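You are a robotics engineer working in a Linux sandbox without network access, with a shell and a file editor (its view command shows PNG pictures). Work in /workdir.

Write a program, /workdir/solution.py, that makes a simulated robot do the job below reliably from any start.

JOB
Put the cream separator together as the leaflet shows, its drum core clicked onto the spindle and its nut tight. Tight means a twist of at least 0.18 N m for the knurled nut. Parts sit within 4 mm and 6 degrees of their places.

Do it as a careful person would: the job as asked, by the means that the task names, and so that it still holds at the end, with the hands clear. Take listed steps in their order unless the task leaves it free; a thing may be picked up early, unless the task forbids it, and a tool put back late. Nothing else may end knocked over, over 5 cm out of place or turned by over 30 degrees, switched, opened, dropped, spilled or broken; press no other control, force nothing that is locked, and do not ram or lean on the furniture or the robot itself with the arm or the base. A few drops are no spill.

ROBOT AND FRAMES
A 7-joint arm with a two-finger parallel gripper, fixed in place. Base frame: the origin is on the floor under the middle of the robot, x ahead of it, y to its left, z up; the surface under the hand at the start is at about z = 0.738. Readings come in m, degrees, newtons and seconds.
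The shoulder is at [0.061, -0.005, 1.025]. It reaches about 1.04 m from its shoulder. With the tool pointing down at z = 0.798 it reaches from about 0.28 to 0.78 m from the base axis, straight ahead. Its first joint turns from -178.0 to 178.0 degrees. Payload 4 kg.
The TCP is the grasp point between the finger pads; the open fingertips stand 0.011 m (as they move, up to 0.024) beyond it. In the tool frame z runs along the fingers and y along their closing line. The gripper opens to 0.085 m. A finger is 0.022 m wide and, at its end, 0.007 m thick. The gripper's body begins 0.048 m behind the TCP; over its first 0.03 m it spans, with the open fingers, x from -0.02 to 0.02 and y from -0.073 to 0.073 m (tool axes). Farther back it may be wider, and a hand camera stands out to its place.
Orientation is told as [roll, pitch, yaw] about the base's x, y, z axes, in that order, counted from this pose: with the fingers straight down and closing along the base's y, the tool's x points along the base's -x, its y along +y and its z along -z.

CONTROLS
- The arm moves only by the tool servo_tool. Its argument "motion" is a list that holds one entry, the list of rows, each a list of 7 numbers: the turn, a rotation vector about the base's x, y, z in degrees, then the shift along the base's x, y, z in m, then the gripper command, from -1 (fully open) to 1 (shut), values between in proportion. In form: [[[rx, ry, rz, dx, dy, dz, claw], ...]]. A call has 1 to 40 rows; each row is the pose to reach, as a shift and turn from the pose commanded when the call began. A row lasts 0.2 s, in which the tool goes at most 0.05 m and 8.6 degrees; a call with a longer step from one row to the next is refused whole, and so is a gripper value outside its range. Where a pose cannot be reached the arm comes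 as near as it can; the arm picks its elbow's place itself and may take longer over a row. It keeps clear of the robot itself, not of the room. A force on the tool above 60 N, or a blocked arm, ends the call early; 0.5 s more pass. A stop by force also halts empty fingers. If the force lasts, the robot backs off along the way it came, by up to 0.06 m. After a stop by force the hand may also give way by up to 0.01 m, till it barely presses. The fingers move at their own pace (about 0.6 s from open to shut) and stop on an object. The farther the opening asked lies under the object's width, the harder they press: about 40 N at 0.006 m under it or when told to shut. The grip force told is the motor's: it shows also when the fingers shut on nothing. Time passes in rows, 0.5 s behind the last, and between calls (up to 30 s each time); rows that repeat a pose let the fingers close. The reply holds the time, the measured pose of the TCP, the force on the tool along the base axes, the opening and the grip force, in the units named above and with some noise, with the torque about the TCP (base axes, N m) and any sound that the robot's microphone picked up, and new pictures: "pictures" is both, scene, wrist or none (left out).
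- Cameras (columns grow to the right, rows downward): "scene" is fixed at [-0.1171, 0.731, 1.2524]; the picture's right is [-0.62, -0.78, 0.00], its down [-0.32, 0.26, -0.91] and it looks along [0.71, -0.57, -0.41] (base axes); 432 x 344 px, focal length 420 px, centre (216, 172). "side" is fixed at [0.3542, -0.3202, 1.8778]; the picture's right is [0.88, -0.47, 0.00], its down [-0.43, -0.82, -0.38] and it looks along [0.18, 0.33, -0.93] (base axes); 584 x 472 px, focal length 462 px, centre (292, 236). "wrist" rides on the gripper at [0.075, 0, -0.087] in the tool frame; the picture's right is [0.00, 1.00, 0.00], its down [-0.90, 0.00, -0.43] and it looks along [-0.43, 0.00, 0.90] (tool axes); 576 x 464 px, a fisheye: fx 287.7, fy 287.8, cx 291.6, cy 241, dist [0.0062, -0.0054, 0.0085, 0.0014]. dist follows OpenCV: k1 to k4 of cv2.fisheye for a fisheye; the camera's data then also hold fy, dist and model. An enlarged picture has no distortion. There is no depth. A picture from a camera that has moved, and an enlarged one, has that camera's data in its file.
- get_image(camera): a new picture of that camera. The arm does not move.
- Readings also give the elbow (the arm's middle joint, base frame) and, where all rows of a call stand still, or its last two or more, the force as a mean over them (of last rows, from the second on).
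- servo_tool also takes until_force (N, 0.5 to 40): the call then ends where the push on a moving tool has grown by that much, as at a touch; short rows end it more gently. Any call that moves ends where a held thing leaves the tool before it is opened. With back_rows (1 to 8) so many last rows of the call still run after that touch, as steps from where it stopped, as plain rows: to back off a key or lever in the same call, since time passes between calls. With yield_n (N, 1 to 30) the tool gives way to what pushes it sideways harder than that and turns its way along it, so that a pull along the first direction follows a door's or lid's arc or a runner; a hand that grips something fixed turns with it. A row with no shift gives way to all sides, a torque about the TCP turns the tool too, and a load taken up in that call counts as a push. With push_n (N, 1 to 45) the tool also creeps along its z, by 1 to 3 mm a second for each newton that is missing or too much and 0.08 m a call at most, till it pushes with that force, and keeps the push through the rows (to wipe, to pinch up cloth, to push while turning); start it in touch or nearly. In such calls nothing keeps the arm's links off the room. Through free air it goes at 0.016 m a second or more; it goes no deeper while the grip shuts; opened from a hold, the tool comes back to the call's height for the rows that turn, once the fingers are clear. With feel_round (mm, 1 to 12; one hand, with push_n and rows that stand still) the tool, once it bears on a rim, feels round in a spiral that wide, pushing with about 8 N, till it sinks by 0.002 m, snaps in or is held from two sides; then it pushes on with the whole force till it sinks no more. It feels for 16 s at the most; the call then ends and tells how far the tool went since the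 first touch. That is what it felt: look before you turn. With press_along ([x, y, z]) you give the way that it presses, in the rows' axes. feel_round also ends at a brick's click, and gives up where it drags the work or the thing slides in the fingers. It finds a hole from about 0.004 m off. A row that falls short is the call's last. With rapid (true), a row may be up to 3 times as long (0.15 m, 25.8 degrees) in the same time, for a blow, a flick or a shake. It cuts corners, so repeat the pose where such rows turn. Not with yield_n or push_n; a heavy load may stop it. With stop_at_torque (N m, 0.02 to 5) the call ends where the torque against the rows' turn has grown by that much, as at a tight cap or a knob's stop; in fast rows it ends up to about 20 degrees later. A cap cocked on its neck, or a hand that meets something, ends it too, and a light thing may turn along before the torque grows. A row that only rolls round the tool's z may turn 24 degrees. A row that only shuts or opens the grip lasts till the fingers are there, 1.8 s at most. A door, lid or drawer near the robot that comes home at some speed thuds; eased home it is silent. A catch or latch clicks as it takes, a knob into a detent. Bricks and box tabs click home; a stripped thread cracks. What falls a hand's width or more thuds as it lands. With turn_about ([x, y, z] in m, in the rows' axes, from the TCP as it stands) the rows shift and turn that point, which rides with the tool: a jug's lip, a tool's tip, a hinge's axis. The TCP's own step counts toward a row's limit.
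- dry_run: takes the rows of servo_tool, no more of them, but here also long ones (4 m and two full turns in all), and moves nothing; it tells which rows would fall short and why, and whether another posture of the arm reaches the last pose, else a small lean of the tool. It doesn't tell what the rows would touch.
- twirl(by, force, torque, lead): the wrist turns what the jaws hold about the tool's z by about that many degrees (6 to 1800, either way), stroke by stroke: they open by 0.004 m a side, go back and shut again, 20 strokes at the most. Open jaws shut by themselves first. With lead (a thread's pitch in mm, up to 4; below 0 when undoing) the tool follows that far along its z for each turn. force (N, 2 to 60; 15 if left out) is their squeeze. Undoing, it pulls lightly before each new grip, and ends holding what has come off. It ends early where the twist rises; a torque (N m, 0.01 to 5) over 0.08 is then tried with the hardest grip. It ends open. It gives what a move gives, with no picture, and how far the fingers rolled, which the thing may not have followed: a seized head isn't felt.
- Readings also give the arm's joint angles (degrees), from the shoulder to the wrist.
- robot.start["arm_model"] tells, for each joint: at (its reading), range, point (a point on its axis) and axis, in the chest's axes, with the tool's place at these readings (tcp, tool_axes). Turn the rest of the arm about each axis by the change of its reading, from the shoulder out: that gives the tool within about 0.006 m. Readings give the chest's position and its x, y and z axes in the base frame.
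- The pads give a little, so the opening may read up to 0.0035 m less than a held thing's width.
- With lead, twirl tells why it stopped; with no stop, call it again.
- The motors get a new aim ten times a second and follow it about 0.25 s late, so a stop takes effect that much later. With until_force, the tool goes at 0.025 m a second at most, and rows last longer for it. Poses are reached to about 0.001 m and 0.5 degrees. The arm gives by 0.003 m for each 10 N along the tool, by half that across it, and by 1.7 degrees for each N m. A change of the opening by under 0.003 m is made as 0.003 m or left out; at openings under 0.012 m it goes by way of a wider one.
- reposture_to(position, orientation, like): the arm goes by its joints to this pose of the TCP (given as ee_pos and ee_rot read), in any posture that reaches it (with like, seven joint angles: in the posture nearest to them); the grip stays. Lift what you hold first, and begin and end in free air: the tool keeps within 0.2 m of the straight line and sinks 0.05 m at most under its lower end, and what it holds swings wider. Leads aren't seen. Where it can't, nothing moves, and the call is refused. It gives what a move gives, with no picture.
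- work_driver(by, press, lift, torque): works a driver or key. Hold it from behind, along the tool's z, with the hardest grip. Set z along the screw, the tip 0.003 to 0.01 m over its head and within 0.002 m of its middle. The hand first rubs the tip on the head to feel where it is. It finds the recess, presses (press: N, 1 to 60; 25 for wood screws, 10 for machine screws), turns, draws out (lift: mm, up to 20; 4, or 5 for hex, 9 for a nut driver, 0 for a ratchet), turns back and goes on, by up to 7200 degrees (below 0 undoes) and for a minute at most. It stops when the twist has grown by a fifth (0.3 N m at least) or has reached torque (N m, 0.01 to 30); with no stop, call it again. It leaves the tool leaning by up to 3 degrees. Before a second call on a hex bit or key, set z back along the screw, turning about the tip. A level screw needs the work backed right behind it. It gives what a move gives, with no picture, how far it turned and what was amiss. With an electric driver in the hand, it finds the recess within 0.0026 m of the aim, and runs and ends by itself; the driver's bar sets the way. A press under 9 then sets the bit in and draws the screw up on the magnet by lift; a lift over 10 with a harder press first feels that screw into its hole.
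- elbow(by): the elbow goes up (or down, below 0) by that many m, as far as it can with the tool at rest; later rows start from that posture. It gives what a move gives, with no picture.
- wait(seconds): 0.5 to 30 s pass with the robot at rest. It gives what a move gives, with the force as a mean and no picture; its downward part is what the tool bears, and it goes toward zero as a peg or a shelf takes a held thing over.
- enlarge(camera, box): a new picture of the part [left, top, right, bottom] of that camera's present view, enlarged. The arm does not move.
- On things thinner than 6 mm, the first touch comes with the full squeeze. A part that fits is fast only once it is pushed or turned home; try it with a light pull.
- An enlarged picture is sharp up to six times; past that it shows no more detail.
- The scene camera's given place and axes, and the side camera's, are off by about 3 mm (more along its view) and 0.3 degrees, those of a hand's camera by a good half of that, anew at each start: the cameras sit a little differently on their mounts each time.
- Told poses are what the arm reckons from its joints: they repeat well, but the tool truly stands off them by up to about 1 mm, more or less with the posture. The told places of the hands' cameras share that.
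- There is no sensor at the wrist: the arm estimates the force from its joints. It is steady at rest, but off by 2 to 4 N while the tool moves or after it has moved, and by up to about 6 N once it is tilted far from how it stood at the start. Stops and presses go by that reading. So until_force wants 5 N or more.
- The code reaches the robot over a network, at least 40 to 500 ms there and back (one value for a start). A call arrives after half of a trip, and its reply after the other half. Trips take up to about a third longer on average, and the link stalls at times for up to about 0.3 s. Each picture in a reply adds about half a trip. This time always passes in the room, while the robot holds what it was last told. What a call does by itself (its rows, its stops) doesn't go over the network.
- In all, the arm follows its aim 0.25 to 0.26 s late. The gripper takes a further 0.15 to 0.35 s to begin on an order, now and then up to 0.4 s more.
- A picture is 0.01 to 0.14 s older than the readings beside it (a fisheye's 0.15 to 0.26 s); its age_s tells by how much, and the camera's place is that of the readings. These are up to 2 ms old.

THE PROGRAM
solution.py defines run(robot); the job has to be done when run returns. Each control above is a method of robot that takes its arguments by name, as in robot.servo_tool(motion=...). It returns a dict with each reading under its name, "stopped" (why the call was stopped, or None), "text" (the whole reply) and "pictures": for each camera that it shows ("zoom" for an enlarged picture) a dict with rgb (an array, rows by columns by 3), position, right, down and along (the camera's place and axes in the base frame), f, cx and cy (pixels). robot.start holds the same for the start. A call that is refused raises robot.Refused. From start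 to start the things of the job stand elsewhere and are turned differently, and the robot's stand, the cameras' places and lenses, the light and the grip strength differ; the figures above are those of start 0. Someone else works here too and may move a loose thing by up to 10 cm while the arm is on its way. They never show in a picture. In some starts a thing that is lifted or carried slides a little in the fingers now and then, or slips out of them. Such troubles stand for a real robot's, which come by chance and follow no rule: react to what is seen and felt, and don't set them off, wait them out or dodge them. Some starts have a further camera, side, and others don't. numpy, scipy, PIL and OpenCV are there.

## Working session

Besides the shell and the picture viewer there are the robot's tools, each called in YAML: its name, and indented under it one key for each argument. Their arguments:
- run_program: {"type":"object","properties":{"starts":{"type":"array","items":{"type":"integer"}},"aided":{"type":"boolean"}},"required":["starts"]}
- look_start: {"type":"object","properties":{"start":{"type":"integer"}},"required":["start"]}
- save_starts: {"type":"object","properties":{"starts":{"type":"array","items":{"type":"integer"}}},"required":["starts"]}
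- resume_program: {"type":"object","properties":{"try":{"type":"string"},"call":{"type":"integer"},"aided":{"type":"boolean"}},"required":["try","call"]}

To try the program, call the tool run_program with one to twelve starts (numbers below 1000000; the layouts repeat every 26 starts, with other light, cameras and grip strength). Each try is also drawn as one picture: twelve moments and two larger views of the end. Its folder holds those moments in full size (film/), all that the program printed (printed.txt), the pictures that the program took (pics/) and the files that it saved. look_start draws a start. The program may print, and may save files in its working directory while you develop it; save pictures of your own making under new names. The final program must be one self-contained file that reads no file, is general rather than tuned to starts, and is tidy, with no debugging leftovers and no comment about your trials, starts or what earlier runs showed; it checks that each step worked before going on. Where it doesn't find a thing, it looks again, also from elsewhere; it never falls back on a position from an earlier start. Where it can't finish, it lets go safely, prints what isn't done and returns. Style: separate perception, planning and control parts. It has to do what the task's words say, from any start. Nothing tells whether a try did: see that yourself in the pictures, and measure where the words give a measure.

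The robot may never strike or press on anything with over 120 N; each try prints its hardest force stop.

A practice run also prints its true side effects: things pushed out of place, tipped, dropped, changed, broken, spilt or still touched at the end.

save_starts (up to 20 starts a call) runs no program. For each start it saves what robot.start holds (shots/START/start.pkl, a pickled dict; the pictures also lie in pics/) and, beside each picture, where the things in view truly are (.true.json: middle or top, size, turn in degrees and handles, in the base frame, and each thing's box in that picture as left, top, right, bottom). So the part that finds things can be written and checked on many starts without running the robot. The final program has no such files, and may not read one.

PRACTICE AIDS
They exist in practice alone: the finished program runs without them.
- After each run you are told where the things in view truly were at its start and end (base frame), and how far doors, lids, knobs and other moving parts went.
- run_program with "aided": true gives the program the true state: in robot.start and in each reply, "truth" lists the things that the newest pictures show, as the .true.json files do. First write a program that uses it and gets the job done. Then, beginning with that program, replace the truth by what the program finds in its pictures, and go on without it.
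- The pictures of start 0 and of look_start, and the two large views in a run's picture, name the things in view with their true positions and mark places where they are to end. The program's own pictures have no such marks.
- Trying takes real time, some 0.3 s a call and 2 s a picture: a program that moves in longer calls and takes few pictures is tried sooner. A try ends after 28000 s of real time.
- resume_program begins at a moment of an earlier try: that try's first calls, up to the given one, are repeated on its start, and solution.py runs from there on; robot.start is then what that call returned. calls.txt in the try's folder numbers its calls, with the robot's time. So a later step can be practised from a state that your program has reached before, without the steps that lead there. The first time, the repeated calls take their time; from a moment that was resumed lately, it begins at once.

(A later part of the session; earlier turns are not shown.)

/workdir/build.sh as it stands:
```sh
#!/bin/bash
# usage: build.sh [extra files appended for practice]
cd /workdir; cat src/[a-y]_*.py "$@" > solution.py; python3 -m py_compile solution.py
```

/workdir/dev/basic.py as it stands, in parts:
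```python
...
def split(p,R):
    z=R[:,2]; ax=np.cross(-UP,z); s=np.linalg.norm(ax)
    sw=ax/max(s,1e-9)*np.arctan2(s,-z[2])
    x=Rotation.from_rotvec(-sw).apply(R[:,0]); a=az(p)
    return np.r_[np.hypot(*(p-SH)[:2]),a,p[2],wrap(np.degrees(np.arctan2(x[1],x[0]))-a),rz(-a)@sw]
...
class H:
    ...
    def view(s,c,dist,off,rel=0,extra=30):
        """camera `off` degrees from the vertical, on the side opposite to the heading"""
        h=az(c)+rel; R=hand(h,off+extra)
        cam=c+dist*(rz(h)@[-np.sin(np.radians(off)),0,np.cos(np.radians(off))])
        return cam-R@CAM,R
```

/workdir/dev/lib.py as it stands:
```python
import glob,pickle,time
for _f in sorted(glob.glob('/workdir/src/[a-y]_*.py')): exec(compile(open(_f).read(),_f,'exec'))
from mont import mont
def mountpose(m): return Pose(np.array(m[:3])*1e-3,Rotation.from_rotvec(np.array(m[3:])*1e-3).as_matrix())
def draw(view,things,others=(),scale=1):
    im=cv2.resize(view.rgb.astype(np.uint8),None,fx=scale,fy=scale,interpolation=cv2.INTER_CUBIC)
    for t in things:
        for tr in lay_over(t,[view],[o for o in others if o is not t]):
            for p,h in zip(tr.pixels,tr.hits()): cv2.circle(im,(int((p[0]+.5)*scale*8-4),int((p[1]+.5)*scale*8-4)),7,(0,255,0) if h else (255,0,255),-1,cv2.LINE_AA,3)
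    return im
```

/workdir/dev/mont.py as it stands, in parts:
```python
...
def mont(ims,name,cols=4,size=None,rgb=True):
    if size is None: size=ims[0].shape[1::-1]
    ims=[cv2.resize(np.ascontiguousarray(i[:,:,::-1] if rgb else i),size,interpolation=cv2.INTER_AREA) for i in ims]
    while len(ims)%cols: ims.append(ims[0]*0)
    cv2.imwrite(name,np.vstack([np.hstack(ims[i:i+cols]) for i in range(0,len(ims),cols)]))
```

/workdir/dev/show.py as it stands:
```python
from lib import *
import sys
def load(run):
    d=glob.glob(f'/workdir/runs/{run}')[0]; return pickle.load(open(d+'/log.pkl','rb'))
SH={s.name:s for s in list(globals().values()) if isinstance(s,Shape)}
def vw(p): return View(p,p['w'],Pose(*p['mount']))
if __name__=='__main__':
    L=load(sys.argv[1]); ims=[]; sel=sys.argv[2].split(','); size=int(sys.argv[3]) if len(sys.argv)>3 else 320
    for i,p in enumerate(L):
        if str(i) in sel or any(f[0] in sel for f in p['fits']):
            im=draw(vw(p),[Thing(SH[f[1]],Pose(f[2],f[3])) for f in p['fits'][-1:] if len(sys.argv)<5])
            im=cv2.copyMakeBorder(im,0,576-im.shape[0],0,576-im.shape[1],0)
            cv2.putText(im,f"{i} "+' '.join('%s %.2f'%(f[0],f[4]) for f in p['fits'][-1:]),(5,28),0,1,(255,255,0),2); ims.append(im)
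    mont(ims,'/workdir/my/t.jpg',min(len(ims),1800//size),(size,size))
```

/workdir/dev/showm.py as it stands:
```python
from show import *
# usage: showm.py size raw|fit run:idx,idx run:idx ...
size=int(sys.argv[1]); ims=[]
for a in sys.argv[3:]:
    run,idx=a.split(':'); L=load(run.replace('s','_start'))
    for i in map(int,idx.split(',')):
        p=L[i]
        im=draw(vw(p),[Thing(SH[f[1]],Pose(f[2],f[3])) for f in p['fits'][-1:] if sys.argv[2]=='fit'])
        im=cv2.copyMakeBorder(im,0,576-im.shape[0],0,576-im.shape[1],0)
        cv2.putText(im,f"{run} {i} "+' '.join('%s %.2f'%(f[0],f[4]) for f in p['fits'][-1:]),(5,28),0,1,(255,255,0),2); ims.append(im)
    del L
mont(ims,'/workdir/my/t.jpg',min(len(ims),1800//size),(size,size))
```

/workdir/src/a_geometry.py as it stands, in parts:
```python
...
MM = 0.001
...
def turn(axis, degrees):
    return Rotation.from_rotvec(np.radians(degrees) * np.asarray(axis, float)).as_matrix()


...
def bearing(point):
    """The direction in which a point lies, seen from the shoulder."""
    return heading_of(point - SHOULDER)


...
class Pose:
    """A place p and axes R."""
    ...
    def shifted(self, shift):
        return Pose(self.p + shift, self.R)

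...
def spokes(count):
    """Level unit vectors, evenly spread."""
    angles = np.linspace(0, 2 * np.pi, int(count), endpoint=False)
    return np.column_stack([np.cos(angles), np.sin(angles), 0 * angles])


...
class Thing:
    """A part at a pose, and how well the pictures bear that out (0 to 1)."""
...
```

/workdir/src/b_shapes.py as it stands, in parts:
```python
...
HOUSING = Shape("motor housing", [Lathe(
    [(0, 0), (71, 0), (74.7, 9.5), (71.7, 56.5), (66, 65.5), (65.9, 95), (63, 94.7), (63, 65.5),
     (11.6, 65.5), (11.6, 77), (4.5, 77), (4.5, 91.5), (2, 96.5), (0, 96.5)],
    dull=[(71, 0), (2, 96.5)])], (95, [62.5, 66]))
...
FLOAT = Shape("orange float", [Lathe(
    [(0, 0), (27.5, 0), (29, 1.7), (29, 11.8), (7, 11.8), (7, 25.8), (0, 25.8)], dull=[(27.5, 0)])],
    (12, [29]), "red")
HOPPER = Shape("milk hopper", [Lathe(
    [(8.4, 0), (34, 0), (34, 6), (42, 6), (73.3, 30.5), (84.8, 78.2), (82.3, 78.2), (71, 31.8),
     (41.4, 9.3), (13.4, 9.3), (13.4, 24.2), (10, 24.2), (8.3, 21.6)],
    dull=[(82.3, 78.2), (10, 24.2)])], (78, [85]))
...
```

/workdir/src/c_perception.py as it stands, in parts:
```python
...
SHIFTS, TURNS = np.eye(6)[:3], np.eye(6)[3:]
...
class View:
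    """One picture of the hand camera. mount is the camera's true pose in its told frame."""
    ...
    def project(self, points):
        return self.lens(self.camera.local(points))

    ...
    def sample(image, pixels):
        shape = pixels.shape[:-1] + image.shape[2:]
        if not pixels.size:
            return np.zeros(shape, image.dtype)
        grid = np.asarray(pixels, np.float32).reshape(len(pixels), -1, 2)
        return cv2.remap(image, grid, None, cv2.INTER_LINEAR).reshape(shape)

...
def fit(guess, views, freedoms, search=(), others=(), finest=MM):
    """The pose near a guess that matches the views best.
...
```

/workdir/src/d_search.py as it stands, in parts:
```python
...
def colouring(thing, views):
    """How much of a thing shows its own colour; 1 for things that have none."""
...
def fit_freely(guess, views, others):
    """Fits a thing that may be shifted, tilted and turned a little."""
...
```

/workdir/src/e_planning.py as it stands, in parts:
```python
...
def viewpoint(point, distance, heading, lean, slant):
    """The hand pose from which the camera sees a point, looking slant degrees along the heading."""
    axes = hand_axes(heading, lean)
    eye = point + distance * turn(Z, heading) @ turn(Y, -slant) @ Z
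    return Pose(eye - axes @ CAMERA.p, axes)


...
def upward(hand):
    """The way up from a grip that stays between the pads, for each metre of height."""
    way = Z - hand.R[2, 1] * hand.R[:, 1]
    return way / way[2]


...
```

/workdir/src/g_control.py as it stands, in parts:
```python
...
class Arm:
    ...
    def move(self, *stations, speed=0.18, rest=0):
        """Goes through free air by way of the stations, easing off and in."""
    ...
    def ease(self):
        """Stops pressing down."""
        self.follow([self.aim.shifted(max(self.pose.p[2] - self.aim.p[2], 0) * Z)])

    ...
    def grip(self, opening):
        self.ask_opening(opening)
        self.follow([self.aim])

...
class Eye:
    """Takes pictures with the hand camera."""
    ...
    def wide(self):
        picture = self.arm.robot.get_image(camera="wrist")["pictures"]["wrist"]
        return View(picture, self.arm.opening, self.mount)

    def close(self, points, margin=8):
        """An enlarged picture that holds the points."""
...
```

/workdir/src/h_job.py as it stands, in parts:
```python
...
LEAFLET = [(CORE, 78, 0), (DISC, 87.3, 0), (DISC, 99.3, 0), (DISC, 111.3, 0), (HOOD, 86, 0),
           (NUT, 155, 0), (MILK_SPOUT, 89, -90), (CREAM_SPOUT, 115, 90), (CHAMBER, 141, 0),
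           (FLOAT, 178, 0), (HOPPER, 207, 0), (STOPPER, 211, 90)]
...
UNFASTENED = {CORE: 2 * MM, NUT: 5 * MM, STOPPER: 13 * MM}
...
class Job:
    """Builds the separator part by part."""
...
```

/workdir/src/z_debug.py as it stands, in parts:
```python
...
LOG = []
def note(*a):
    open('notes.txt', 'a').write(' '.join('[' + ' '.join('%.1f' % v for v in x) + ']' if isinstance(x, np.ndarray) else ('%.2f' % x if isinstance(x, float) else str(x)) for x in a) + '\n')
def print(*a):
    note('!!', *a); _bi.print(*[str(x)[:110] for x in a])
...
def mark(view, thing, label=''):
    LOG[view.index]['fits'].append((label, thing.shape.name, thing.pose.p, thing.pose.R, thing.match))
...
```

```bash
cd /workdir/dev && python3 showm.py 300 fit 015s20:62,63,64 015s15:65,66,68 015s23:90,91,103,104,106,107
```

```text
(no output)
```

View /workdir/my/t.jpg

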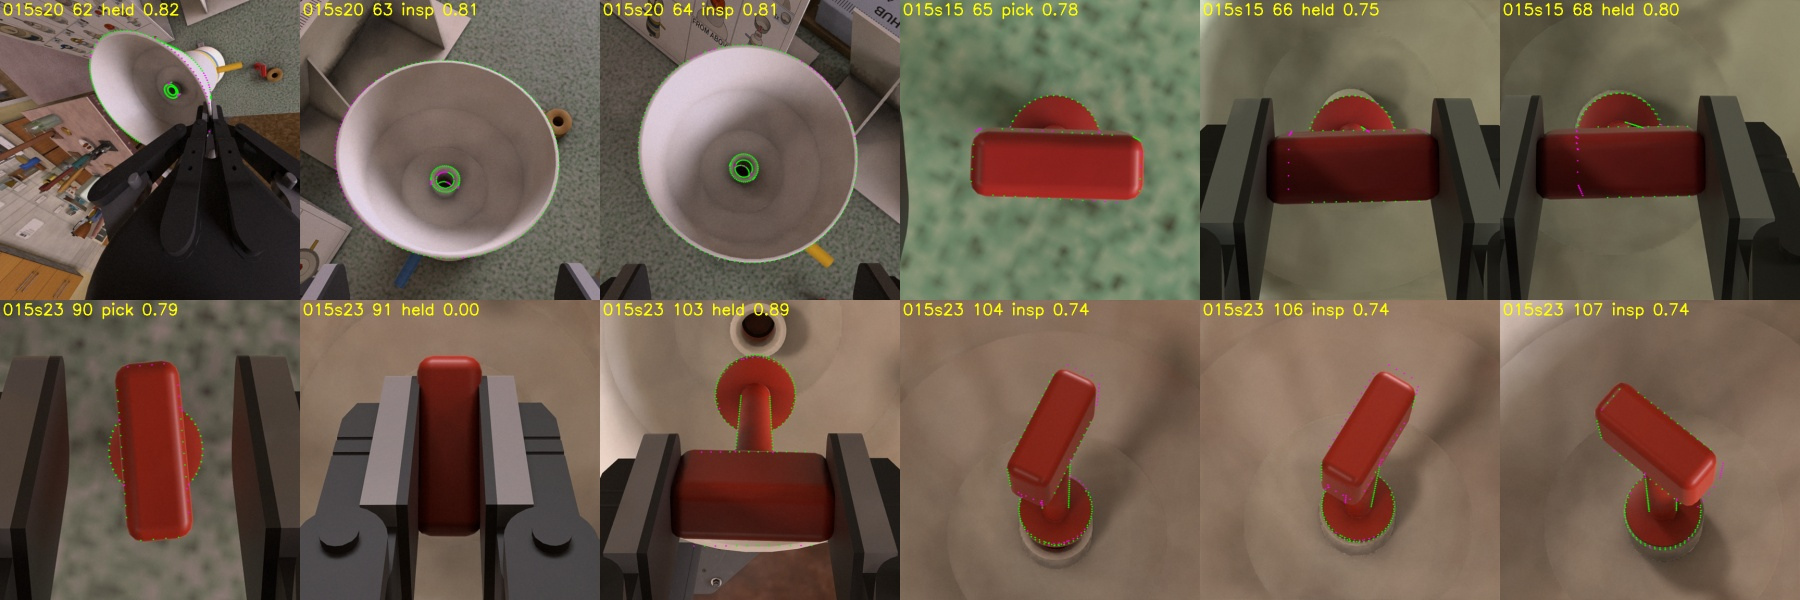

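```bash
cd /workdir && grep held runs/015_start20/notes.txt | cut -c1-70 | tr '\n' ';'; echo; echo; for d in runs/01[345]_*; do echo "$d $(grep 'insp orange' $d/notes.txt | head -1 | cut -d' ' -f7-9) | $(grep -A2 'plan milk hopper' <(grep -v '^    t' $d/notes.txt) | grep held | head -1| cut -d' ' -f5-12) | $(grep 'insp milk hopper' $d/notes.txt | tail -1| cut -d' ' -f7-11) | $(grep 'insp red' $d/notes.txt | head -2 | cut -d' ' -f7-13 | tr '\n' '|')"; done; awk '/plan red stopper stack/{n++} /insp milk hopper/{f=1} f' runs/015_start21/notes.txt | cut -c1-130 | tail -32
```

```text
  held 18 [-0.1 0.0 -0.2] [0.1 0.3 0.0] m 0.88;  held 24 [-0.1 0.3 0.1] [-0.1 0.1 -0.0] m 0.92;  held 28 [0.2 0.0 0.3] [0.0 -0.0 0.0] m 0.92;  held 32 [-0.4 0.1 0.8] [0.1 -0.2 -0.0] m 0.89;  held 36 [-0.2 -0.3 -0.0] [0.0 0.1 -0.0] m 0.84;  held 40 [-0.6 0.1 0.6] [0.6 -0.6 -0.0] m 0.91;  held 46 [-0.9 0.5 0.9] [0.9 0.5 -0.7] m 0.60;  held 50 [0.3 0.4 -0.2] [2.5 0.1 0.3] m 0.82;  held 54 [0.8 -0.1 0.1] [0.2 0.3 -0.0] m 0.94;  held 58 [0.2 -0.2 0.3] [0.1 0.6 0.0] m 0.96;  held 62 [4.5 0.1 -1.0] [-0.7 -0.5 -0.0] m 0.82;  held 76 [4.6 0.6 -0.9] [-0.1 -1.3 0.0] m 0.77;  held 80 [-1.3 0.5 1.3] [-0.5 0.4 -0.1] m 0.88;

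runs/013_start0 [0.5 0.0 -0.1] | [1.5 0.1 -1.5] [-0.1 -0.6 0.0] m 0.70 | [0.0 -0.4 -0.3] tilt 0.61 | [2.0 0.4 -0.2] tilt 0.40 yaw 0.56|[1.4 1.1 -0.5] tilt 0.10 yaw -0.58|
runs/013_start1 [1.9 -3.2 1.0] | [-3.9 0.5 -3.2] [-0.5 1.0 0.0] m 0.66 | [-1.0 0.3 -0.5] tilt 1.12 | [0.9 0.9 2.2] tilt 0.34 yaw -0.93|[1.0 1.6 -2.5] tilt 0.11 yaw -0.84|
runs/014_start10 [0.4 0.5 -0.7] | [3.6 -0.6 -0.6] [-0.2 -0.6 0.0] m 0.66 | [0.0 -0.0 -0.7] tilt 0.19 | [2.7 1.6 -7.2] tilt 11.99 yaw 12.70|[0.9 1.0 1.3] tilt 0.47 yaw -0.02|
runs/014_start11 [-0.1 0.4 -1.5] |  | [-1.1 0.2 -5.1] tilt 0.80 | 
runs/014_start12  |  |  | 
runs/014_start2 [0.2 -0.0 0.3] | [1.4 -0.9 -0.4] [-0.1 -0.6 -0.0] m 0.70 | [0.9 -0.4 -0.7] tilt 0.20 | [0.9 0.6 1.3] tilt 0.22 yaw 0.64|[1.6 0.6 -0.1] tilt 0.21 yaw 0.56|
runs/014_start3 [1.0 0.1 0.2] | [-1.9 -0.4 -0.6] [-0.3 -0.0 -0.0] m 0.66 | [2.0 -0.2 -0.1] tilt 0.26 | [1.5 -0.0 2.5] tilt 0.45 yaw 1.04|[3.6 -1.3 0.4] tilt 0.65 yaw -0.70|
runs/014_start4 [0.2 0.3 0.9] | [-1.4 0.5 -0.3] [0.0 0.1 -0.0] m 0.62 | [0.2 -0.2 -0.1] tilt 0.34 | [-0.9 -0.6 2.5] tilt 1.02 yaw -1.66|[0.1 0.2 -0.4] tilt 0.29 yaw -1.42|
runs/014_start5 [0.0 -0.1 0.5] | row 12: the held thing left the tool; | [0.1 -0.5 0.2] tilt 0.63 | [0.7 0.9 1.6] tilt 0.24 yaw 2.00|[0.8 0.8 -1.0] tilt 0.22 yaw 2.10|
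runs/014_start6 [0.3 0.3 0.4] | [2.2 -0.4 -0.2] [-0.2 -0.6 0.0] m 0.64 | [0.8 0.4 -0.3] tilt 0.10 | [0.9 1.7 1.8] tilt 0.51 yaw 0.48|[1.3 1.1 -0.3] tilt 0.28 yaw 0.58|
runs/014_start7 [0.7 -0.3 0.6] | [-0.3 -0.5 -0.1] [-0.4 -0.3 -0.0] m 0.63 | [0.7 -0.6 -0.2] tilt 0.26 | [1.0 0.7 1.4] tilt 2.77 yaw 11.23|[0.9 0.8 1.4] tilt 2.78 yaw 9.63|
runs/014_start8  |  |  | 
runs/015_start13 [-0.2 -0.6 0.1] | [-4.3 0.1 -1.0] [-0.7 0.3 0.0] m 0.89 | [-0.4 0.1 0.3] tilt 0.36 | [-0.1 0.9 3.1] tilt 0.55 yaw 0.84|[-0.3 0.9 0.6] tilt 0.14 yaw 0.19|
runs/015_start14 [0.3 0.1 0.4] | [-3.9 -0.3 -1.7] [-0.9 0.8 0.0] m 0.82 | [-0.2 -0.1 0.2] tilt 0.11 | [1.1 0.4 1.1] tilt 0.92 yaw 1.42|[-0.3 0.7 2.1] tilt 0.65 yaw 0.10|
runs/015_start15 [0.1 0.3 0.3] | [-4.2 0.2 3.0] [-0.4 1.4 0.0] m 0.87 | [0.4 0.0 -0.1] tilt 0.11 | [-9.9 1.8 -0.5] tilt 11.55 yaw -0.92|[-2.7 -2.4 0.5] tilt 7.75 yaw -1.68|
runs/015_start16 [0.0 -0.4 0.0] | row 8: the held thing left the tool; | [0.7 -0.2 -0.2] tilt 0.08 | [0.4 0.5 1.3] tilt 0.30 yaw 1.24|[1.0 0.5 0.5] tilt 0.18 yaw 2.08|
runs/015_start17 [1.1 -0.2 0.2] | [0.5 -1.0 -0.4] [-0.8 -0.4 -0.0] m 0.77 | [0.1 -0.2 -0.3] tilt 0.05 | [-0.3 -0.8 1.1] tilt 0.33 yaw 0.93|[0.2 -0.3 -0.2] tilt 0.54 yaw 1.26|
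runs/015_start19 [0.2 -0.5 0.0] | [3.8 0.9 1.2] [0.0 -0.6 0.0] m 0.81 | [0.2 0.4 -0.2] tilt 0.30 | [0.1 0.3 2.8] tilt 0.52 yaw 0.88|[0.3 1.0 0.1] tilt 0.33 yaw 0.71|
runs/015_start20 [1.0 0.4 -0.1] | [4.5 0.1 -1.0] [-0.7 -0.5 -0.0] m 0.82 | [0.1 0.1 -0.3] tilt 0.15 | [0.5 0.4 1.5] tilt 0.56 yaw 0.92|[0.5 0.7 -0.4] tilt 0.14 yaw 0.95|
runs/015_start21 [0.8 0.1 0.5] | [2.4 -0.4 -1.3] [-0.7 -0.8 0.0] m 0.78 | [1.7 -1.8 0.1] tilt 0.07 | [1.0 1.0 3.0] tilt 0.40 yaw -0.76|[1.5 0.1 -0.1] tilt 0.22 yaw -2.27|
runs/015_start22 [-0.2 0.2 0.5] | [-2.0 -0.1 -0.4] [0.2 0.0 -0.0] m 0.94 | [0.2 0.5 -0.2] tilt 0.10 | [-1.8 0.8 1.2] tilt 0.39 yaw -0.10|[-0.4 1.0 0.3] tilt 0.20 yaw 0.21|
runs/015_start23 [0.6 0.2 -0.3] | [-3.1 0.2 -1.0] [-0.2 0.0 -0.0] m 0.84 | [0.3 0.2 -0.6] tilt 0.23 | [0.8 1.3 -5.6] tilt 8.66 yaw -1.92|[0.6 0.2 2.3] tilt 0.28 yaw -1.31|
runs/015_start24 [0.5 -0.1 0.4] | [4.6 -0.2 -1.0] [-0.7 -0.7 -0.0] m 0.86 | [0.2 0.8 -0.2] tilt 0.03 | [0.2 1.3 2.3] tilt 0.24 yaw 1.94|[0.3 1.7 -0.4] tilt 0.32 yaw 2.70|
runs/015_start9 [0.8 0.4 0.5] | [-0.6 -0.0 -1.2] [-0.9 0.3 0.0] m 0.83 | [-0.3 0.5 0.2] tilt 0.27 | [0.1 0.5 1.7] tilt 0.40 yaw 0.88|[0.1 0.9 0.4] tilt 0.37 yaw 1.02|
    t 677.90 n 14  p [670.7 42.8 889.2] err [-0.6 0.2 -0.3] F [-1.2 -0.9 0.5] w 44.8  
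  seen 67 [-0.6 -0.2 0.0] -1.19 m 0.83
    t 680.30 n 6  p [668.1 62.7 875.6] err [0.0 0.4 0.1] F [-2.3 1.2 0.8] w 44.8  
    t 682.90 n 9 feel p [668.3 62.5 849.7] err [0.2 0.2 -0.1] F [-0.6 0.7 1.6] w 44.8  
    t 685.00 n 1  p [668.2 62.2 849.7] err [0.1 -0.1 -0.1] F [-0.5 0.9 1.9] w 32.4  
    t 687.60 n 9  p [670.7 42.4 871.8] err [0.0 -0.1 0.0] F [0.2 0.8 -0.5] w 32.4  
    t 692.30 n 19  p [499.8 282.3 1156.4] err [0.0 0.1 -0.6] F [0.4 1.2 -0.8] w 32.4  
  held 68 [-1.4 0.3 1.7] [-0.3 -0.1 0.0] m 0.90
    t 694.50 n 5  p [500.8 283.4 1141.6] err [0.3 0.0 -0.0] F [0.3 -0.1 2.0] w 32.4  
    t 699.90 n 23 feel p [500.7 283.0 1075.2] err [0.2 -0.4 1.8] F [0.4 -0.3 4.5] w 32.4  
    t 700.90 n 1  p [500.7 283.0 1075.2] err [0.2 -0.4 0.0] F [0.5 0.1 1.3] w 32.4  
    t 702.20 n 1  p [500.7 283.0 1075.2] err [0.2 -0.4 0.0] F [0.3 0.0 0.8] w 44.8  
    t 704.60 n 8  p [500.5 283.6 1125.1] err [-0.2 0.4 -0.1] F [1.5 0.5 0.3] w 44.8  
    t 708.60 n 15  p [411.8 309.7 1155.0] err [-0.4 0.2 0.3] F [0.4 2.0 -0.9] w 84.8  
    t 713.70 n 19  p [488.3 190.7 1155.1] err [0.2 -0.5 0.4] F [-2.3 0.5 1.3] w 84.8  
  insp red stopper 69 [1.0 1.0 3.0] tilt 0.40 yaw -0.76 m 0.85 cpu 0.14
    t 717.90 n 13  p [500.9 283.0 1118.4] err [0.2 0.5 -0.4] F [0.9 -0.2 1.6] w 0.0  
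    t 719.60 n 5  p [500.8 282.2 1100.4] err [0.1 -0.3 -0.4] F [0.3 1.6 0.2] w 0.0  
    t 720.80 n 2  p [501.2 282.2 1095.9] err [0.5 -0.3 3.1] F [1.0 1.1 5.0] w 0.0  
    t 722.00 n 2  p [500.5 282.0 1095.7] err [-0.2 -0.5 6.9] F [1.1 1.2 10.7] w 0.0  
    t 723.20 n 2  p [501.0 281.9 1094.6] err [0.3 -0.6 9.8] F [0.2 1.2 14.4] w 0.0  
    t 724.40 n 2  p [501.4 282.3 1090.6] err [0.7 -0.2 9.8] F [-0.3 0.5 14.6] w 0.0  
    t 725.70 n 2  p [501.4 282.1 1088.4] err [0.7 -0.4 11.6] F [0.1 0.5 16.8] w 0.0  
    t 726.90 n 2  p [501.3 282.1 1083.8] err [0.6 -0.4 11.0] F [0.8 -0.2 17.8] w 0.0  
    t 728.00 n 2  p [501.7 282.0 1081.2] err [1.0 -0.5 12.4] F [-0.4 -0.5 18.8] w 0.0  
    t 729.20 n 2  p [501.6 282.0 1081.2] err [0.9 -0.5 16.4] F [0.1 -0.4 24.0] w 0.0  
    t 731.60 n 8  p [500.5 282.5 1119.1] err [-0.2 -0.0 0.3] F [-1.0 -1.0 -0.1] w 0.0  
    t 735.10 n 13  p [412.6 309.4 1142.5] err [0.4 -0.1 0.8] F [-1.0 0.2 1.6] w 85.2  
    t 740.20 n 19  p [487.9 190.7 1141.7] err [-0.2 -0.5 -0.0] F [-2.4 0.5 0.2] w 85.2  
  insp red stopper 71 [1.5 0.1 -0.1] tilt 0.22 yaw -2.27 m 0.77 cpu 0.14
!! The cream separator is put together.
end cpu 33.64 pictures 73
```

```bash
cd /workdir && grep -n '60[0-9]\.[0-9]\|61[0-9]\.[0-9]' runs/015_start20/calls.txt | cut -c1-120 | head -20; ls runs/015_start20; ls src
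```

```text
233:233 601.8 s servo_tool
234:234 602.0 s enlarge
235:235 604.0 s servo_tool
236:236 605.7 s servo_tool
237:237 606.5 s servo_tool
238:238 607.8 s servo_tool
239:239 610.1 s servo_tool
240:240 613.5 s servo_tool
241:241 613.6 s enlarge
242:242 618.4 s servo_tool
243:243 618.5 s enlarge
calls.txt
film
film.png
log.pkl
notes.txt
pics
printed.txt
solution.py
a_geometry.py
b_shapes.py
c_perception.py
d_search.py
e_planning.py
g_control.py
h_job.py
z_debug.py
```

```bash
cd /workdir && cat > my/probe1.py <<'EOF'

def run(robot):
    job = Job(robot); arm, eye = job.arm, job.eye
    arm.claw = 1.0
    seat = Thing(HOPPER, Pose([0.5195, 0.333, 0.749 + 0.207]))
    def look(label):
        v = eye.wide(); t = fit(seat, [v], np.eye(6), [*SHIFTS * 8 * MM, *TURNS[:2] * 0.15]); mark(v, t, label)
        note(label, (t.pose.p - seat.pose.p) * 1e3, t.pose.tilt, t.match)
        robot.get_image(camera='scene')
    look('down'); arm.ease(); look('eased')
    arm.grip(0.017); look('open')
    for k in range(5):
        arm.move(arm.aim.shifted(0.01 * upward(arm.aim)), speed=0.06); look('up%d' % k)
    _pk.dump(LOG, open('log.pkl', 'wb'))
Eye.__init__ = lambda s, arm: s.__dict__.update(arm=arm, mount=Pose())
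EOF
./build.sh src/z_debug.py my/probe1.py
```

```text
(no output)
```

resume_program:
  try: "015_start20"
  call: 236

```text
start 20: the program ran to its end; ended at 627 s after 23 calls; force stops 0; side effects: none; picture: runs/016_start20/film.png
truly, at the start (base frame, m): cone disc middle [0.543, 0.207, 0.764], turned -121.0 degrees; cone disc middle [0.759, -0.049, 0.764], turned 15.0 degrees; cone disc middle [0.491, 0.107, 0.764], turned 73.0 degrees; drum hood middle [0.358, 0.185, 0.783], turned 82.0 degrees; milk spout middle [0.221, 0.392, 0.765], turned 140.0 degrees; cream spout middle [0.8, 0.127, 0.765], turned -38.0 degrees; float chamber middle [0.428, 0.459, 0.785], turned -42.0 degrees; orange float middle [0.395, 0.324, 0.762], turned -59.0 degrees; milk hopper middle [0.268, 0.613, 0.788], turned -44.0 degrees; red stopper middle [0.625, 0.177, 0.798], turned 46.0 degrees; drum core middle [0.669, 0.26, 0.795], turned 54.0 degrees; knurled nut middle [0.709, 0.027, 0.755], turned -102.0 degrees
truly, at the end (base frame, m): cone disc middle [0.52, 0.333, 0.863], turned -32.0 degrees; cone disc middle [0.52, 0.333, 0.851], turned 44.0 degrees; cone disc middle [0.52, 0.333, 0.875], turned 88.0 degrees; drum hood middle [0.52, 0.333, 0.869], turned 82.0 degrees; milk spout middle [0.497, 0.357, 0.854], turned 135.0 degrees; cream spout middle [0.542, 0.311, 0.88], turned -45.0 degrees; float chamber middle [0.52, 0.332, 0.926], turned -132.0 degrees; orange float middle [0.52, 0.333, 0.94], turned 151.0 degrees; milk hopper middle [0.519, 0.333, 0.995], turned -48.0 degrees; red stopper middle [0.625, 0.177, 0.798], turned 46.0 degrees; drum core middle [0.519, 0.333, 0.873], turned 114.0 degrees; knurled nut middle [0.519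, 0.333, 0.91], turned -91.0 degrees; wiring chart middle [0.802, 0.392, 0.87], turned 135.0 degrees
```

```bash
cd /workdir && grep -v '^    t' runs/016_start20/notes.txt; cat > solution.py <<'EOF'
def run(robot):
    robot.get_image(camera='scene'); robot.get_image(camera='wrist')
    raise SystemExit
EOF
```

```text
  joints [11.6 38.2 -16.7 58.9 -4.6 84.9 5.3]
down [-1.5 -2.0 -2.3] 0.92 0.80
eased [-1.3 -2.2 -2.0] 0.46 0.82
open [-1.3 -2.2 -2.8] 0.37 0.80
up0 [-1.1 -2.0 -2.8] 0.25 0.78
up1 [-1.2 -1.9 -3.0] 0.36 0.77
up2 [-0.8 -2.0 -2.8] 0.25 0.75
up3 [-1.5 -1.8 -3.5] 0.53 0.75
up4 [-1.2 -1.9 -3.7] 0.44 0.77
```

resume_program:
  try: "015_start20"
  call: 240

```text
start 20: the program ran to its end; ended at 614 s after 2 calls; force stops 0; side effects: none; picture: runs/017_start20/film.png
truly, at the start (base frame, m): cone disc middle [0.543, 0.207, 0.764], turned -121.0 degrees; cone disc middle [0.759, -0.049, 0.764], turned 15.0 degrees; cone disc middle [0.491, 0.107, 0.764], turned 73.0 degrees; drum hood middle [0.358, 0.185, 0.783], turned 82.0 degrees; milk spout middle [0.221, 0.392, 0.765], turned 140.0 degrees; cream spout middle [0.8, 0.127, 0.765], turned -38.0 degrees; float chamber middle [0.428, 0.459, 0.785], turned -42.0 degrees; orange float middle [0.395, 0.324, 0.762], turned -59.0 degrees; milk hopper middle [0.268, 0.613, 0.788], turned -44.0 degrees; red stopper middle [0.625, 0.177, 0.798], turned 46.0 degrees; drum core middle [0.669, 0.26, 0.795], turned 54.0 degrees; knurled nut middle [0.709, 0.027, 0.755], turned -102.0 degrees
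truly, at the end (base frame, m): milk spout middle [0.498, 0.355, 0.854], turned 135.0 degrees; cream spout middle [0.545, 0.311, 0.88], turned -44.0 degrees; float chamber middle [0.522, 0.333, 0.926], turned -133.0 degrees; orange float middle [0.526, 0.335, 0.94], turned 142.0 degrees; milk hopper middle [0.517, 0.337, 0.999], turned -61.0 degrees; red stopper middle [0.625, 0.177, 0.798], turned 46.0 degrees
```

resume_program:
  try: "015_start20"
  call: 239

```text
start 20: the program ran to its end; ended at 611 s after 2 calls; force stops 0; side effects: none; picture: runs/018_start20/film.png
truly, at the start (base frame, m): cone disc middle [0.543, 0.207, 0.764], turned -121.0 degrees; cone disc middle [0.759, -0.049, 0.764], turned 15.0 degrees; cone disc middle [0.491, 0.107, 0.764], turned 73.0 degrees; drum hood middle [0.358, 0.185, 0.783], turned 82.0 degrees; milk spout middle [0.221, 0.392, 0.765], turned 140.0 degrees; cream spout middle [0.8, 0.127, 0.765], turned -38.0 degrees; float chamber middle [0.428, 0.459, 0.785], turned -42.0 degrees; orange float middle [0.395, 0.324, 0.762], turned -59.0 degrees; milk hopper middle [0.268, 0.613, 0.788], turned -44.0 degrees; red stopper middle [0.625, 0.177, 0.798], turned 46.0 degrees; drum core middle [0.669, 0.26, 0.795], turned 54.0 degrees; knurled nut middle [0.709, 0.027, 0.755], turned -102.0 degrees
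truly, at the end (base frame, m): milk spout middle [0.498, 0.355, 0.854], turned 135.0 degrees; cream spout middle [0.545, 0.311, 0.88], turned -44.0 degrees; float chamber middle [0.522, 0.333, 0.926], turned -133.0 degrees; orange float middle [0.526, 0.335, 0.94], turned 142.0 degrees; milk hopper middle [0.517, 0.337, 0.999], turned -61.0 degrees; red stopper middle [0.625, 0.177, 0.798], turned 46.0 degrees; wiring chart middle [0.802, 0.392, 0.87], turned 135.0 degrees
```

resume_program:
  try: "015_start20"
  call: 238

```text
start 20: the program ran to its end; ended at 608 s after 2 calls; force stops 0; side effects: none; picture: runs/019_start20/film.png
truly, at the start (base frame, m): cone disc middle [0.543, 0.207, 0.764], turned -121.0 degrees; cone disc middle [0.759, -0.049, 0.764], turned 15.0 degrees; cone disc middle [0.491, 0.107, 0.764], turned 73.0 degrees; drum hood middle [0.358, 0.185, 0.783], turned 82.0 degrees; milk spout middle [0.221, 0.392, 0.765], turned 140.0 degrees; cream spout middle [0.8, 0.127, 0.765], turned -38.0 degrees; float chamber middle [0.428, 0.459, 0.785], turned -42.0 degrees; orange float middle [0.395, 0.324, 0.762], turned -59.0 degrees; milk hopper middle [0.268, 0.613, 0.788], turned -44.0 degrees; red stopper middle [0.625, 0.177, 0.798], turned 46.0 degrees; drum core middle [0.669, 0.26, 0.795], turned 54.0 degrees; knurled nut middle [0.709, 0.027, 0.755], turned -102.0 degrees
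truly, at the end (base frame, m): milk spout middle [0.498, 0.355, 0.854], turned 135.0 degrees; cream spout middle [0.545, 0.311, 0.88], turned -44.0 degrees; float chamber middle [0.522, 0.333, 0.926], turned -133.0 degrees; orange float middle [0.526, 0.335, 0.94], turned 142.0 degrees; milk hopper middle [0.517, 0.337, 0.999], turned -61.0 degrees; red stopper middle [0.625, 0.177, 0.798], turned 46.0 degrees; wiring chart middle [0.802, 0.392, 0.87], turned 135.0 degrees
```

```bash
cd /workdir && grep -n '69[0-9]\.[0-9]' runs/015_start20/calls.txt | head; grep '^housing' runs/015_start20/notes.txt; python3 - <<'EOF'
import pickle
L=pickle.load(open('/workdir/runs/015_start20/log.pkl','rb')); m=L[-1]['mount']
open('/workdir/my/probe2.py','w').write('''
def run(robot):
    job = Job(robot); arm, eye = job.arm, job.eye
    eye.mount = Pose(%r, np.array(%r))
    eye.lens = eye.wide().lens
    fl = Thing(FLOAT, Pose([0.5195, 0.333, 0.749 + 0.178]))
    top = fl.pose(0.026 * Z)
    for d, tw, sl in ((0.23, 50, 0), (0.23, 50, 8), (0.23, 50, -8), (0.23, -40, 8), (0.23, -40, -8)):
        arm.move(viewpoint(top, d, bearing(top) + tw, 25, sl), rest=1)
        v = eye.close(top[None]); mark(v, fl)
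    _pk.dump(LOG, open('log.pkl', 'wb'))
    raise SystemExit
Eye.__init__ = lambda s, arm: s.__dict__.update(arm=arm, mount=Pose())
'''%(m[0].tolist(),m[1].tolist()))
EOF
./build.sh src/z_debug.py my/probe2.py
```

```text
279:279 690.1 s servo_tool
280:280 690.2 s enlarge
281:281 694.9 s servo_tool
282:282 695.1 s enlarge
housing [519.6 332.6 748.4] -135.00 1.08 1.00
```

resume_program:
  try: "015_start20"
  call: 281

```text
start 20: the program ran to its end; ended at 708 s after 11 calls; force stops 0; side effects: none; picture: runs/020_start20/film.png
truly, at the start (base frame, m): cone disc middle [0.543, 0.207, 0.764], turned -121.0 degrees; cone disc middle [0.759, -0.049, 0.764], turned 15.0 degrees; cone disc middle [0.491, 0.107, 0.764], turned 73.0 degrees; drum hood middle [0.358, 0.185, 0.783], turned 82.0 degrees; milk spout middle [0.221, 0.392, 0.765], turned 140.0 degrees; cream spout middle [0.8, 0.127, 0.765], turned -38.0 degrees; float chamber middle [0.428, 0.459, 0.785], turned -42.0 degrees; orange float middle [0.395, 0.324, 0.762], turned -59.0 degrees; milk hopper middle [0.268, 0.613, 0.788], turned -44.0 degrees; red stopper middle [0.625, 0.177, 0.798], turned 46.0 degrees; drum core middle [0.669, 0.26, 0.795], turned 54.0 degrees; knurled nut middle [0.709, 0.027, 0.755], turned -102.0 degrees
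truly, at the end (base frame, m): milk spout middle [0.495, 0.353, 0.854], turned 139.0 degrees; cream spout middle [0.544, 0.312, 0.88], turned -40.0 degrees; float chamber middle [0.519, 0.332, 0.926], turned -130.0 degrees; orange float middle [0.516, 0.335, 0.94], turned 143.0 degrees; milk hopper middle [0.519, 0.333, 0.995], turned -63.0 degrees; red stopper middle [0.625, 0.177, 0.798], turned 46.0 degrees; wiring chart middle [0.802, 0.392, 0.87], turned 135.0 degrees; separator leaflet middle [0.458, 0.711, 0.881], turned -45.0 degrees
```

```bash
cd /workdir/dev && python3 showm.py 360 raw 020s20:1,2,3,4,5
```

```text
(no output)
```

View /workdir/my/t.jpg

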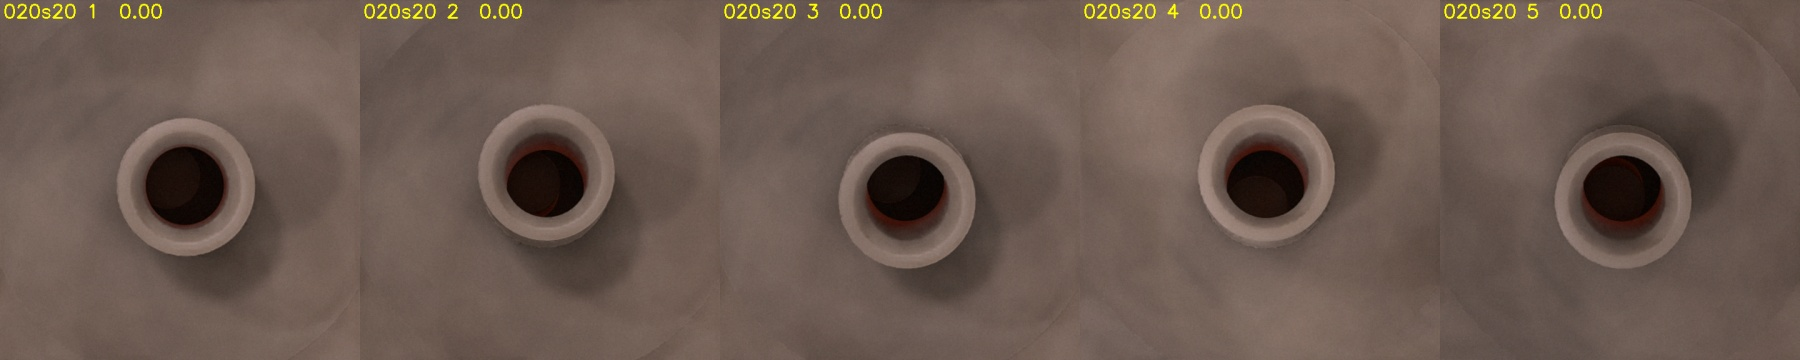

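```bash
cd /workdir/dev && cat > _t.py <<'EOF'
from show import *
L=load('020_start20')
fl = Thing(FLOAT, Pose([0.5196, 0.3326, 0.7484 + 0.178]))
def peer(view, seat):
    shifts = np.array([(x, y, 0) for x, y in itertools.product(np.arange(-7, 7.1, 0.35), repeat=2)]) * MM
    red = cv2.GaussianBlur(view.rgb[..., 0], (0, 0), 2)
    inner, outer = (View.sample(red, view.project(seat.pose(FLOAT.height * Z + radius * MM * spokes(72)) + shifts[:, None])) for radius in (6.4, 7.6))
    steps = np.clip((inner - outer) / (0.15 * outer + 1), 0, 1) * (inner < 0.6 * np.median(red))
    sc = steps.mean(1)
    return shifts[sc.argmax()], sc.max(), sc.reshape(41,41)
ims=[]
for i in range(1,6):
    v=vw(L[i]); s,m,sc=peer(v,fl); print(s*1e3,m,np.median(v.rgb[...,0]))
    c=v.rgb[188:388,188:388]; ims.append(np.clip(c*5,0,255).astype(np.uint8)); 
    ims.append(np.dstack([np.clip(sc*400,0,255).astype(np.uint8)]*3))
mont(ims[::2]+ims[1::2],'/workdir/my/t.jpg',5,(300,300))
EOF
python3 _t.py
```

```text
[-3.15  2.1   0.  ] 0.4861111 112.0
[-2.8  2.1  0. ] 0.375 109.0
[-2.8   2.45  0.  ] 0.39265934 108.0
[-2.8  2.1  0. ] 0.42444843 117.0
[-2.1  2.1  0. ] 0.33960506 102.0
```

View /workdir/my/t.jpg

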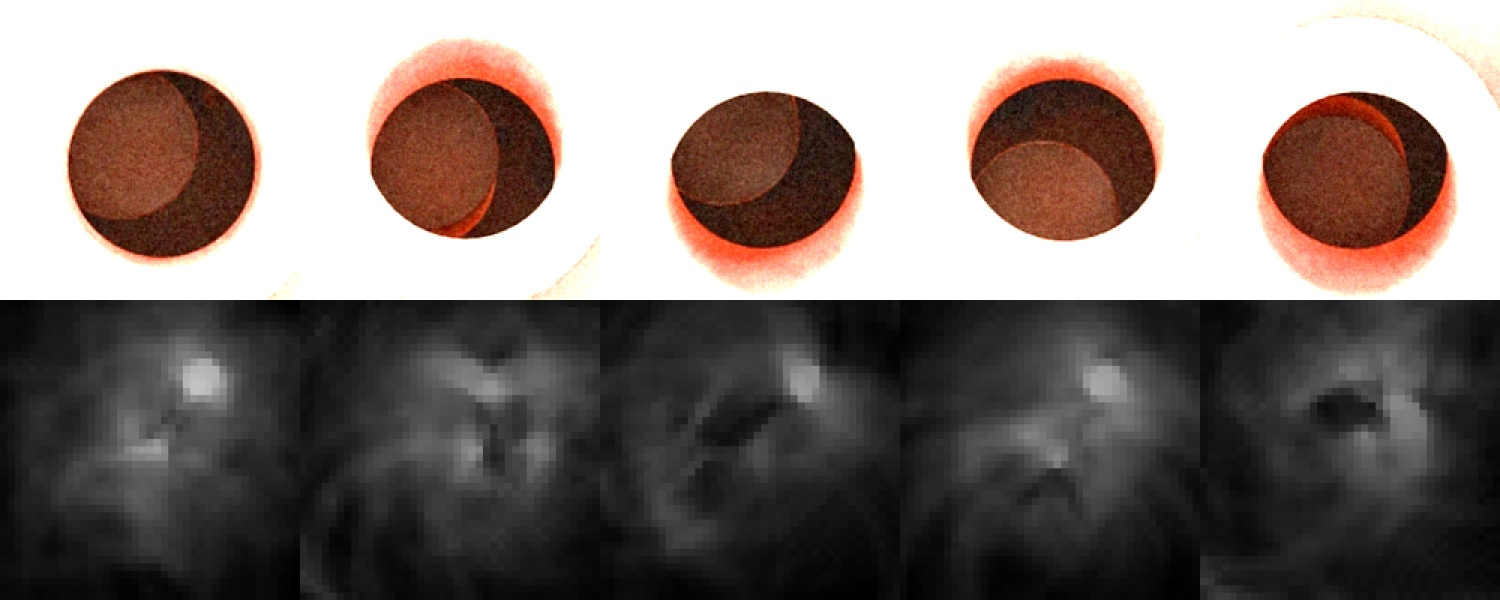

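```bash
cd /workdir/dev && cat > _t.py <<'EOF'
from show import *
import collections
S=collections.defaultdict(list); F=collections.defaultdict(list)
for d in sorted(glob.glob('/workdir/runs/015_*')):
    L=load(d.split('/')[-1])
    H=[f for p in L for f in p['fits'] if f[0]=='label'][-1]; hp=Pose(H[2],H[3])
    seats=[Thing(s, hp*Pose(h*MM*Z,turn(Z,y))) for s,h,y in LEAFLET]
    done=set()
    for i,p in enumerate(L):
        for f in p['fits']:
            if f[4]>0.42: S[f[1],f[0]].append(f[4])
            if f[0]=='insp' and f[4]>0.55 and i+1<len(L) and L[i+1]['fits'] and L[i+1]['fits'][0][4]==f[4]:
                t=Thing(SH[f[1]],Pose(f[2],f[3])); V=[vw(p),vw(L[i+1])]
                S[f[1],'colour'].append(colouring(t,V))
                k=[j for j,s in enumerate(seats) if s.shape is t.shape and abs(s.pose.p[2]-t.pose.p[2])<0.004]
                if k and k[0]<11 and k[0] not in done:
                    k=k[0]; done.add(k); n=seats[k+1]; n=Thing(n.shape,n.pose.shifted(UNFASTENED.get(n.shape,0)*Z))
                    r=fit_freely(n,V,[Thing(HOUSING,hp)]+seats[:k+1]); F[k+1,n.shape.name].append('%.2f/%.0f/%.1f'%(r.match,(r.pose.p-n.pose.p)[2]*1e3,colouring(r,V)))
for k in sorted(S): 
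    if min(S[k])<1: print(k,len(S[k]),np.round(np.percentile(S[k],[0,10,50]),2))
for k in sorted(F): print(k,*sorted(F[k])[-4:])
EOF
python3 _t.py
```

```text
('cone disc', 'held') 36 [0.85 0.88 0.91]
('cone disc', 'insp') 74 [0.48 0.86 0.89]
('cone disc', 'pick') 36 [0.88 0.88 0.92]
('cream spout', 'colour') 16 [0.98 0.99 1.  ]
('cream spout', 'held') 15 [0.64 0.71 0.79]
('cream spout', 'insp') 32 [0.62 0.64 0.8 ]
('cream spout', 'pick') 16 [0.56 0.61 0.77]
('drum core', 'held') 12 [0.88 0.91 0.93]
('drum core', 'insp') 48 [0.76 0.86 0.94]
('drum core', 'pick') 12 [0.89 0.93 0.95]
('drum hood', 'held') 12 [0.84 0.84 0.87]
('drum hood', 'insp') 24 [0.87 0.88 0.9 ]
('drum hood', 'pick') 12 [0.89 0.9  0.92]
('float chamber', 'held') 13 [0.85 0.9  0.94]
('float chamber', 'insp') 24 [0.7  0.73 0.84]
('float chamber', 'pick') 13 [0.64 0.68 0.87]
('knurled nut', 'colour') 24 [0.55 0.77 0.87]
('knurled nut', 'held') 14 [0.86 0.9  0.94]
('knurled nut', 'insp') 48 [0.78 0.9  0.94]
('knurled nut', 'pick') 12 [0.95 0.95 0.97]
('milk hopper', 'held') 13 [0.74 0.77 0.82]
('milk hopper', 'insp') 28 [0.68 0.72 0.87]
('milk hopper', 'pick') 14 [0.71 0.81 0.86]
('milk spout', 'colour') 14 [0.77 0.85 0.9 ]
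('milk spout', 'held') 13 [0.6  0.61 0.76]
('milk spout', 'insp') 28 [0.57 0.61 0.82]
('milk spout', 'pick') 13 [0.66 0.68 0.75]
('motor housing', 'label') 12 [0.81 0.85 1.04]
('orange float', 'colour') 12 [0.8  0.82 0.93]
('orange float', 'held') 12 [0.94 0.94 0.96]
('orange float', 'insp') 24 [0.87 0.91 0.97]
('orange float', 'pick') 12 [0.91 0.91 0.97]
('red stopper', 'colour') 28 [0.92 0.94 0.97]
('red stopper', 'held') 30 [0.75 0.77 0.84]
('red stopper', 'insp') 56 [0.62 0.67 0.79]
('red stopper', 'pick') 19 [0.46 0.77 0.85]
(1, 'cone disc') 0.49/-5/1.0 0.49/-6/1.0 0.49/-6/1.0 0.50/-6/1.0
(2, 'cone disc') 0.92/-11/1.0 0.92/-11/1.0 0.92/-11/1.0 0.95/-11/1.0
(3, 'cone disc') 0.90/-12/1.0 0.91/-11/1.0 0.91/-12/1.0 0.92/-12/1.0
(4, 'drum hood') 0.48/-8/1.0 0.49/-5/1.0 0.51/-6/1.0 0.52/-9/1.0
(5, 'knurled nut') 0.52/-6/0.0 0.52/-7/0.0 0.53/-6/0.0 0.53/-6/0.0
(6, 'milk spout') 0.40/-5/0.0 0.40/-6/0.0 0.41/-6/0.0 0.48/-8/0.0
(7, 'cream spout') 0.27/-8/0.0 0.28/-7/0.0 0.31/-5/0.0 0.32/-6/0.0
(8, 'float chamber') 0.32/-7/1.0 0.32/1/1.0 0.33/-7/1.0 0.36/-8/1.0
(9, 'orange float') 0.21/6/0.0 0.21/7/0.0 0.24/5/0.0 0.24/6/0.0
(10, 'milk hopper') 0.22/-8/1.0 0.24/-7/1.0 0.38/-1/1.0 0.41/-7/1.0
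(11, 'red stopper') 0.28/-9/0.1 0.29/-5/0.1 0.32/-5/0.1 0.32/-6/0.0
```

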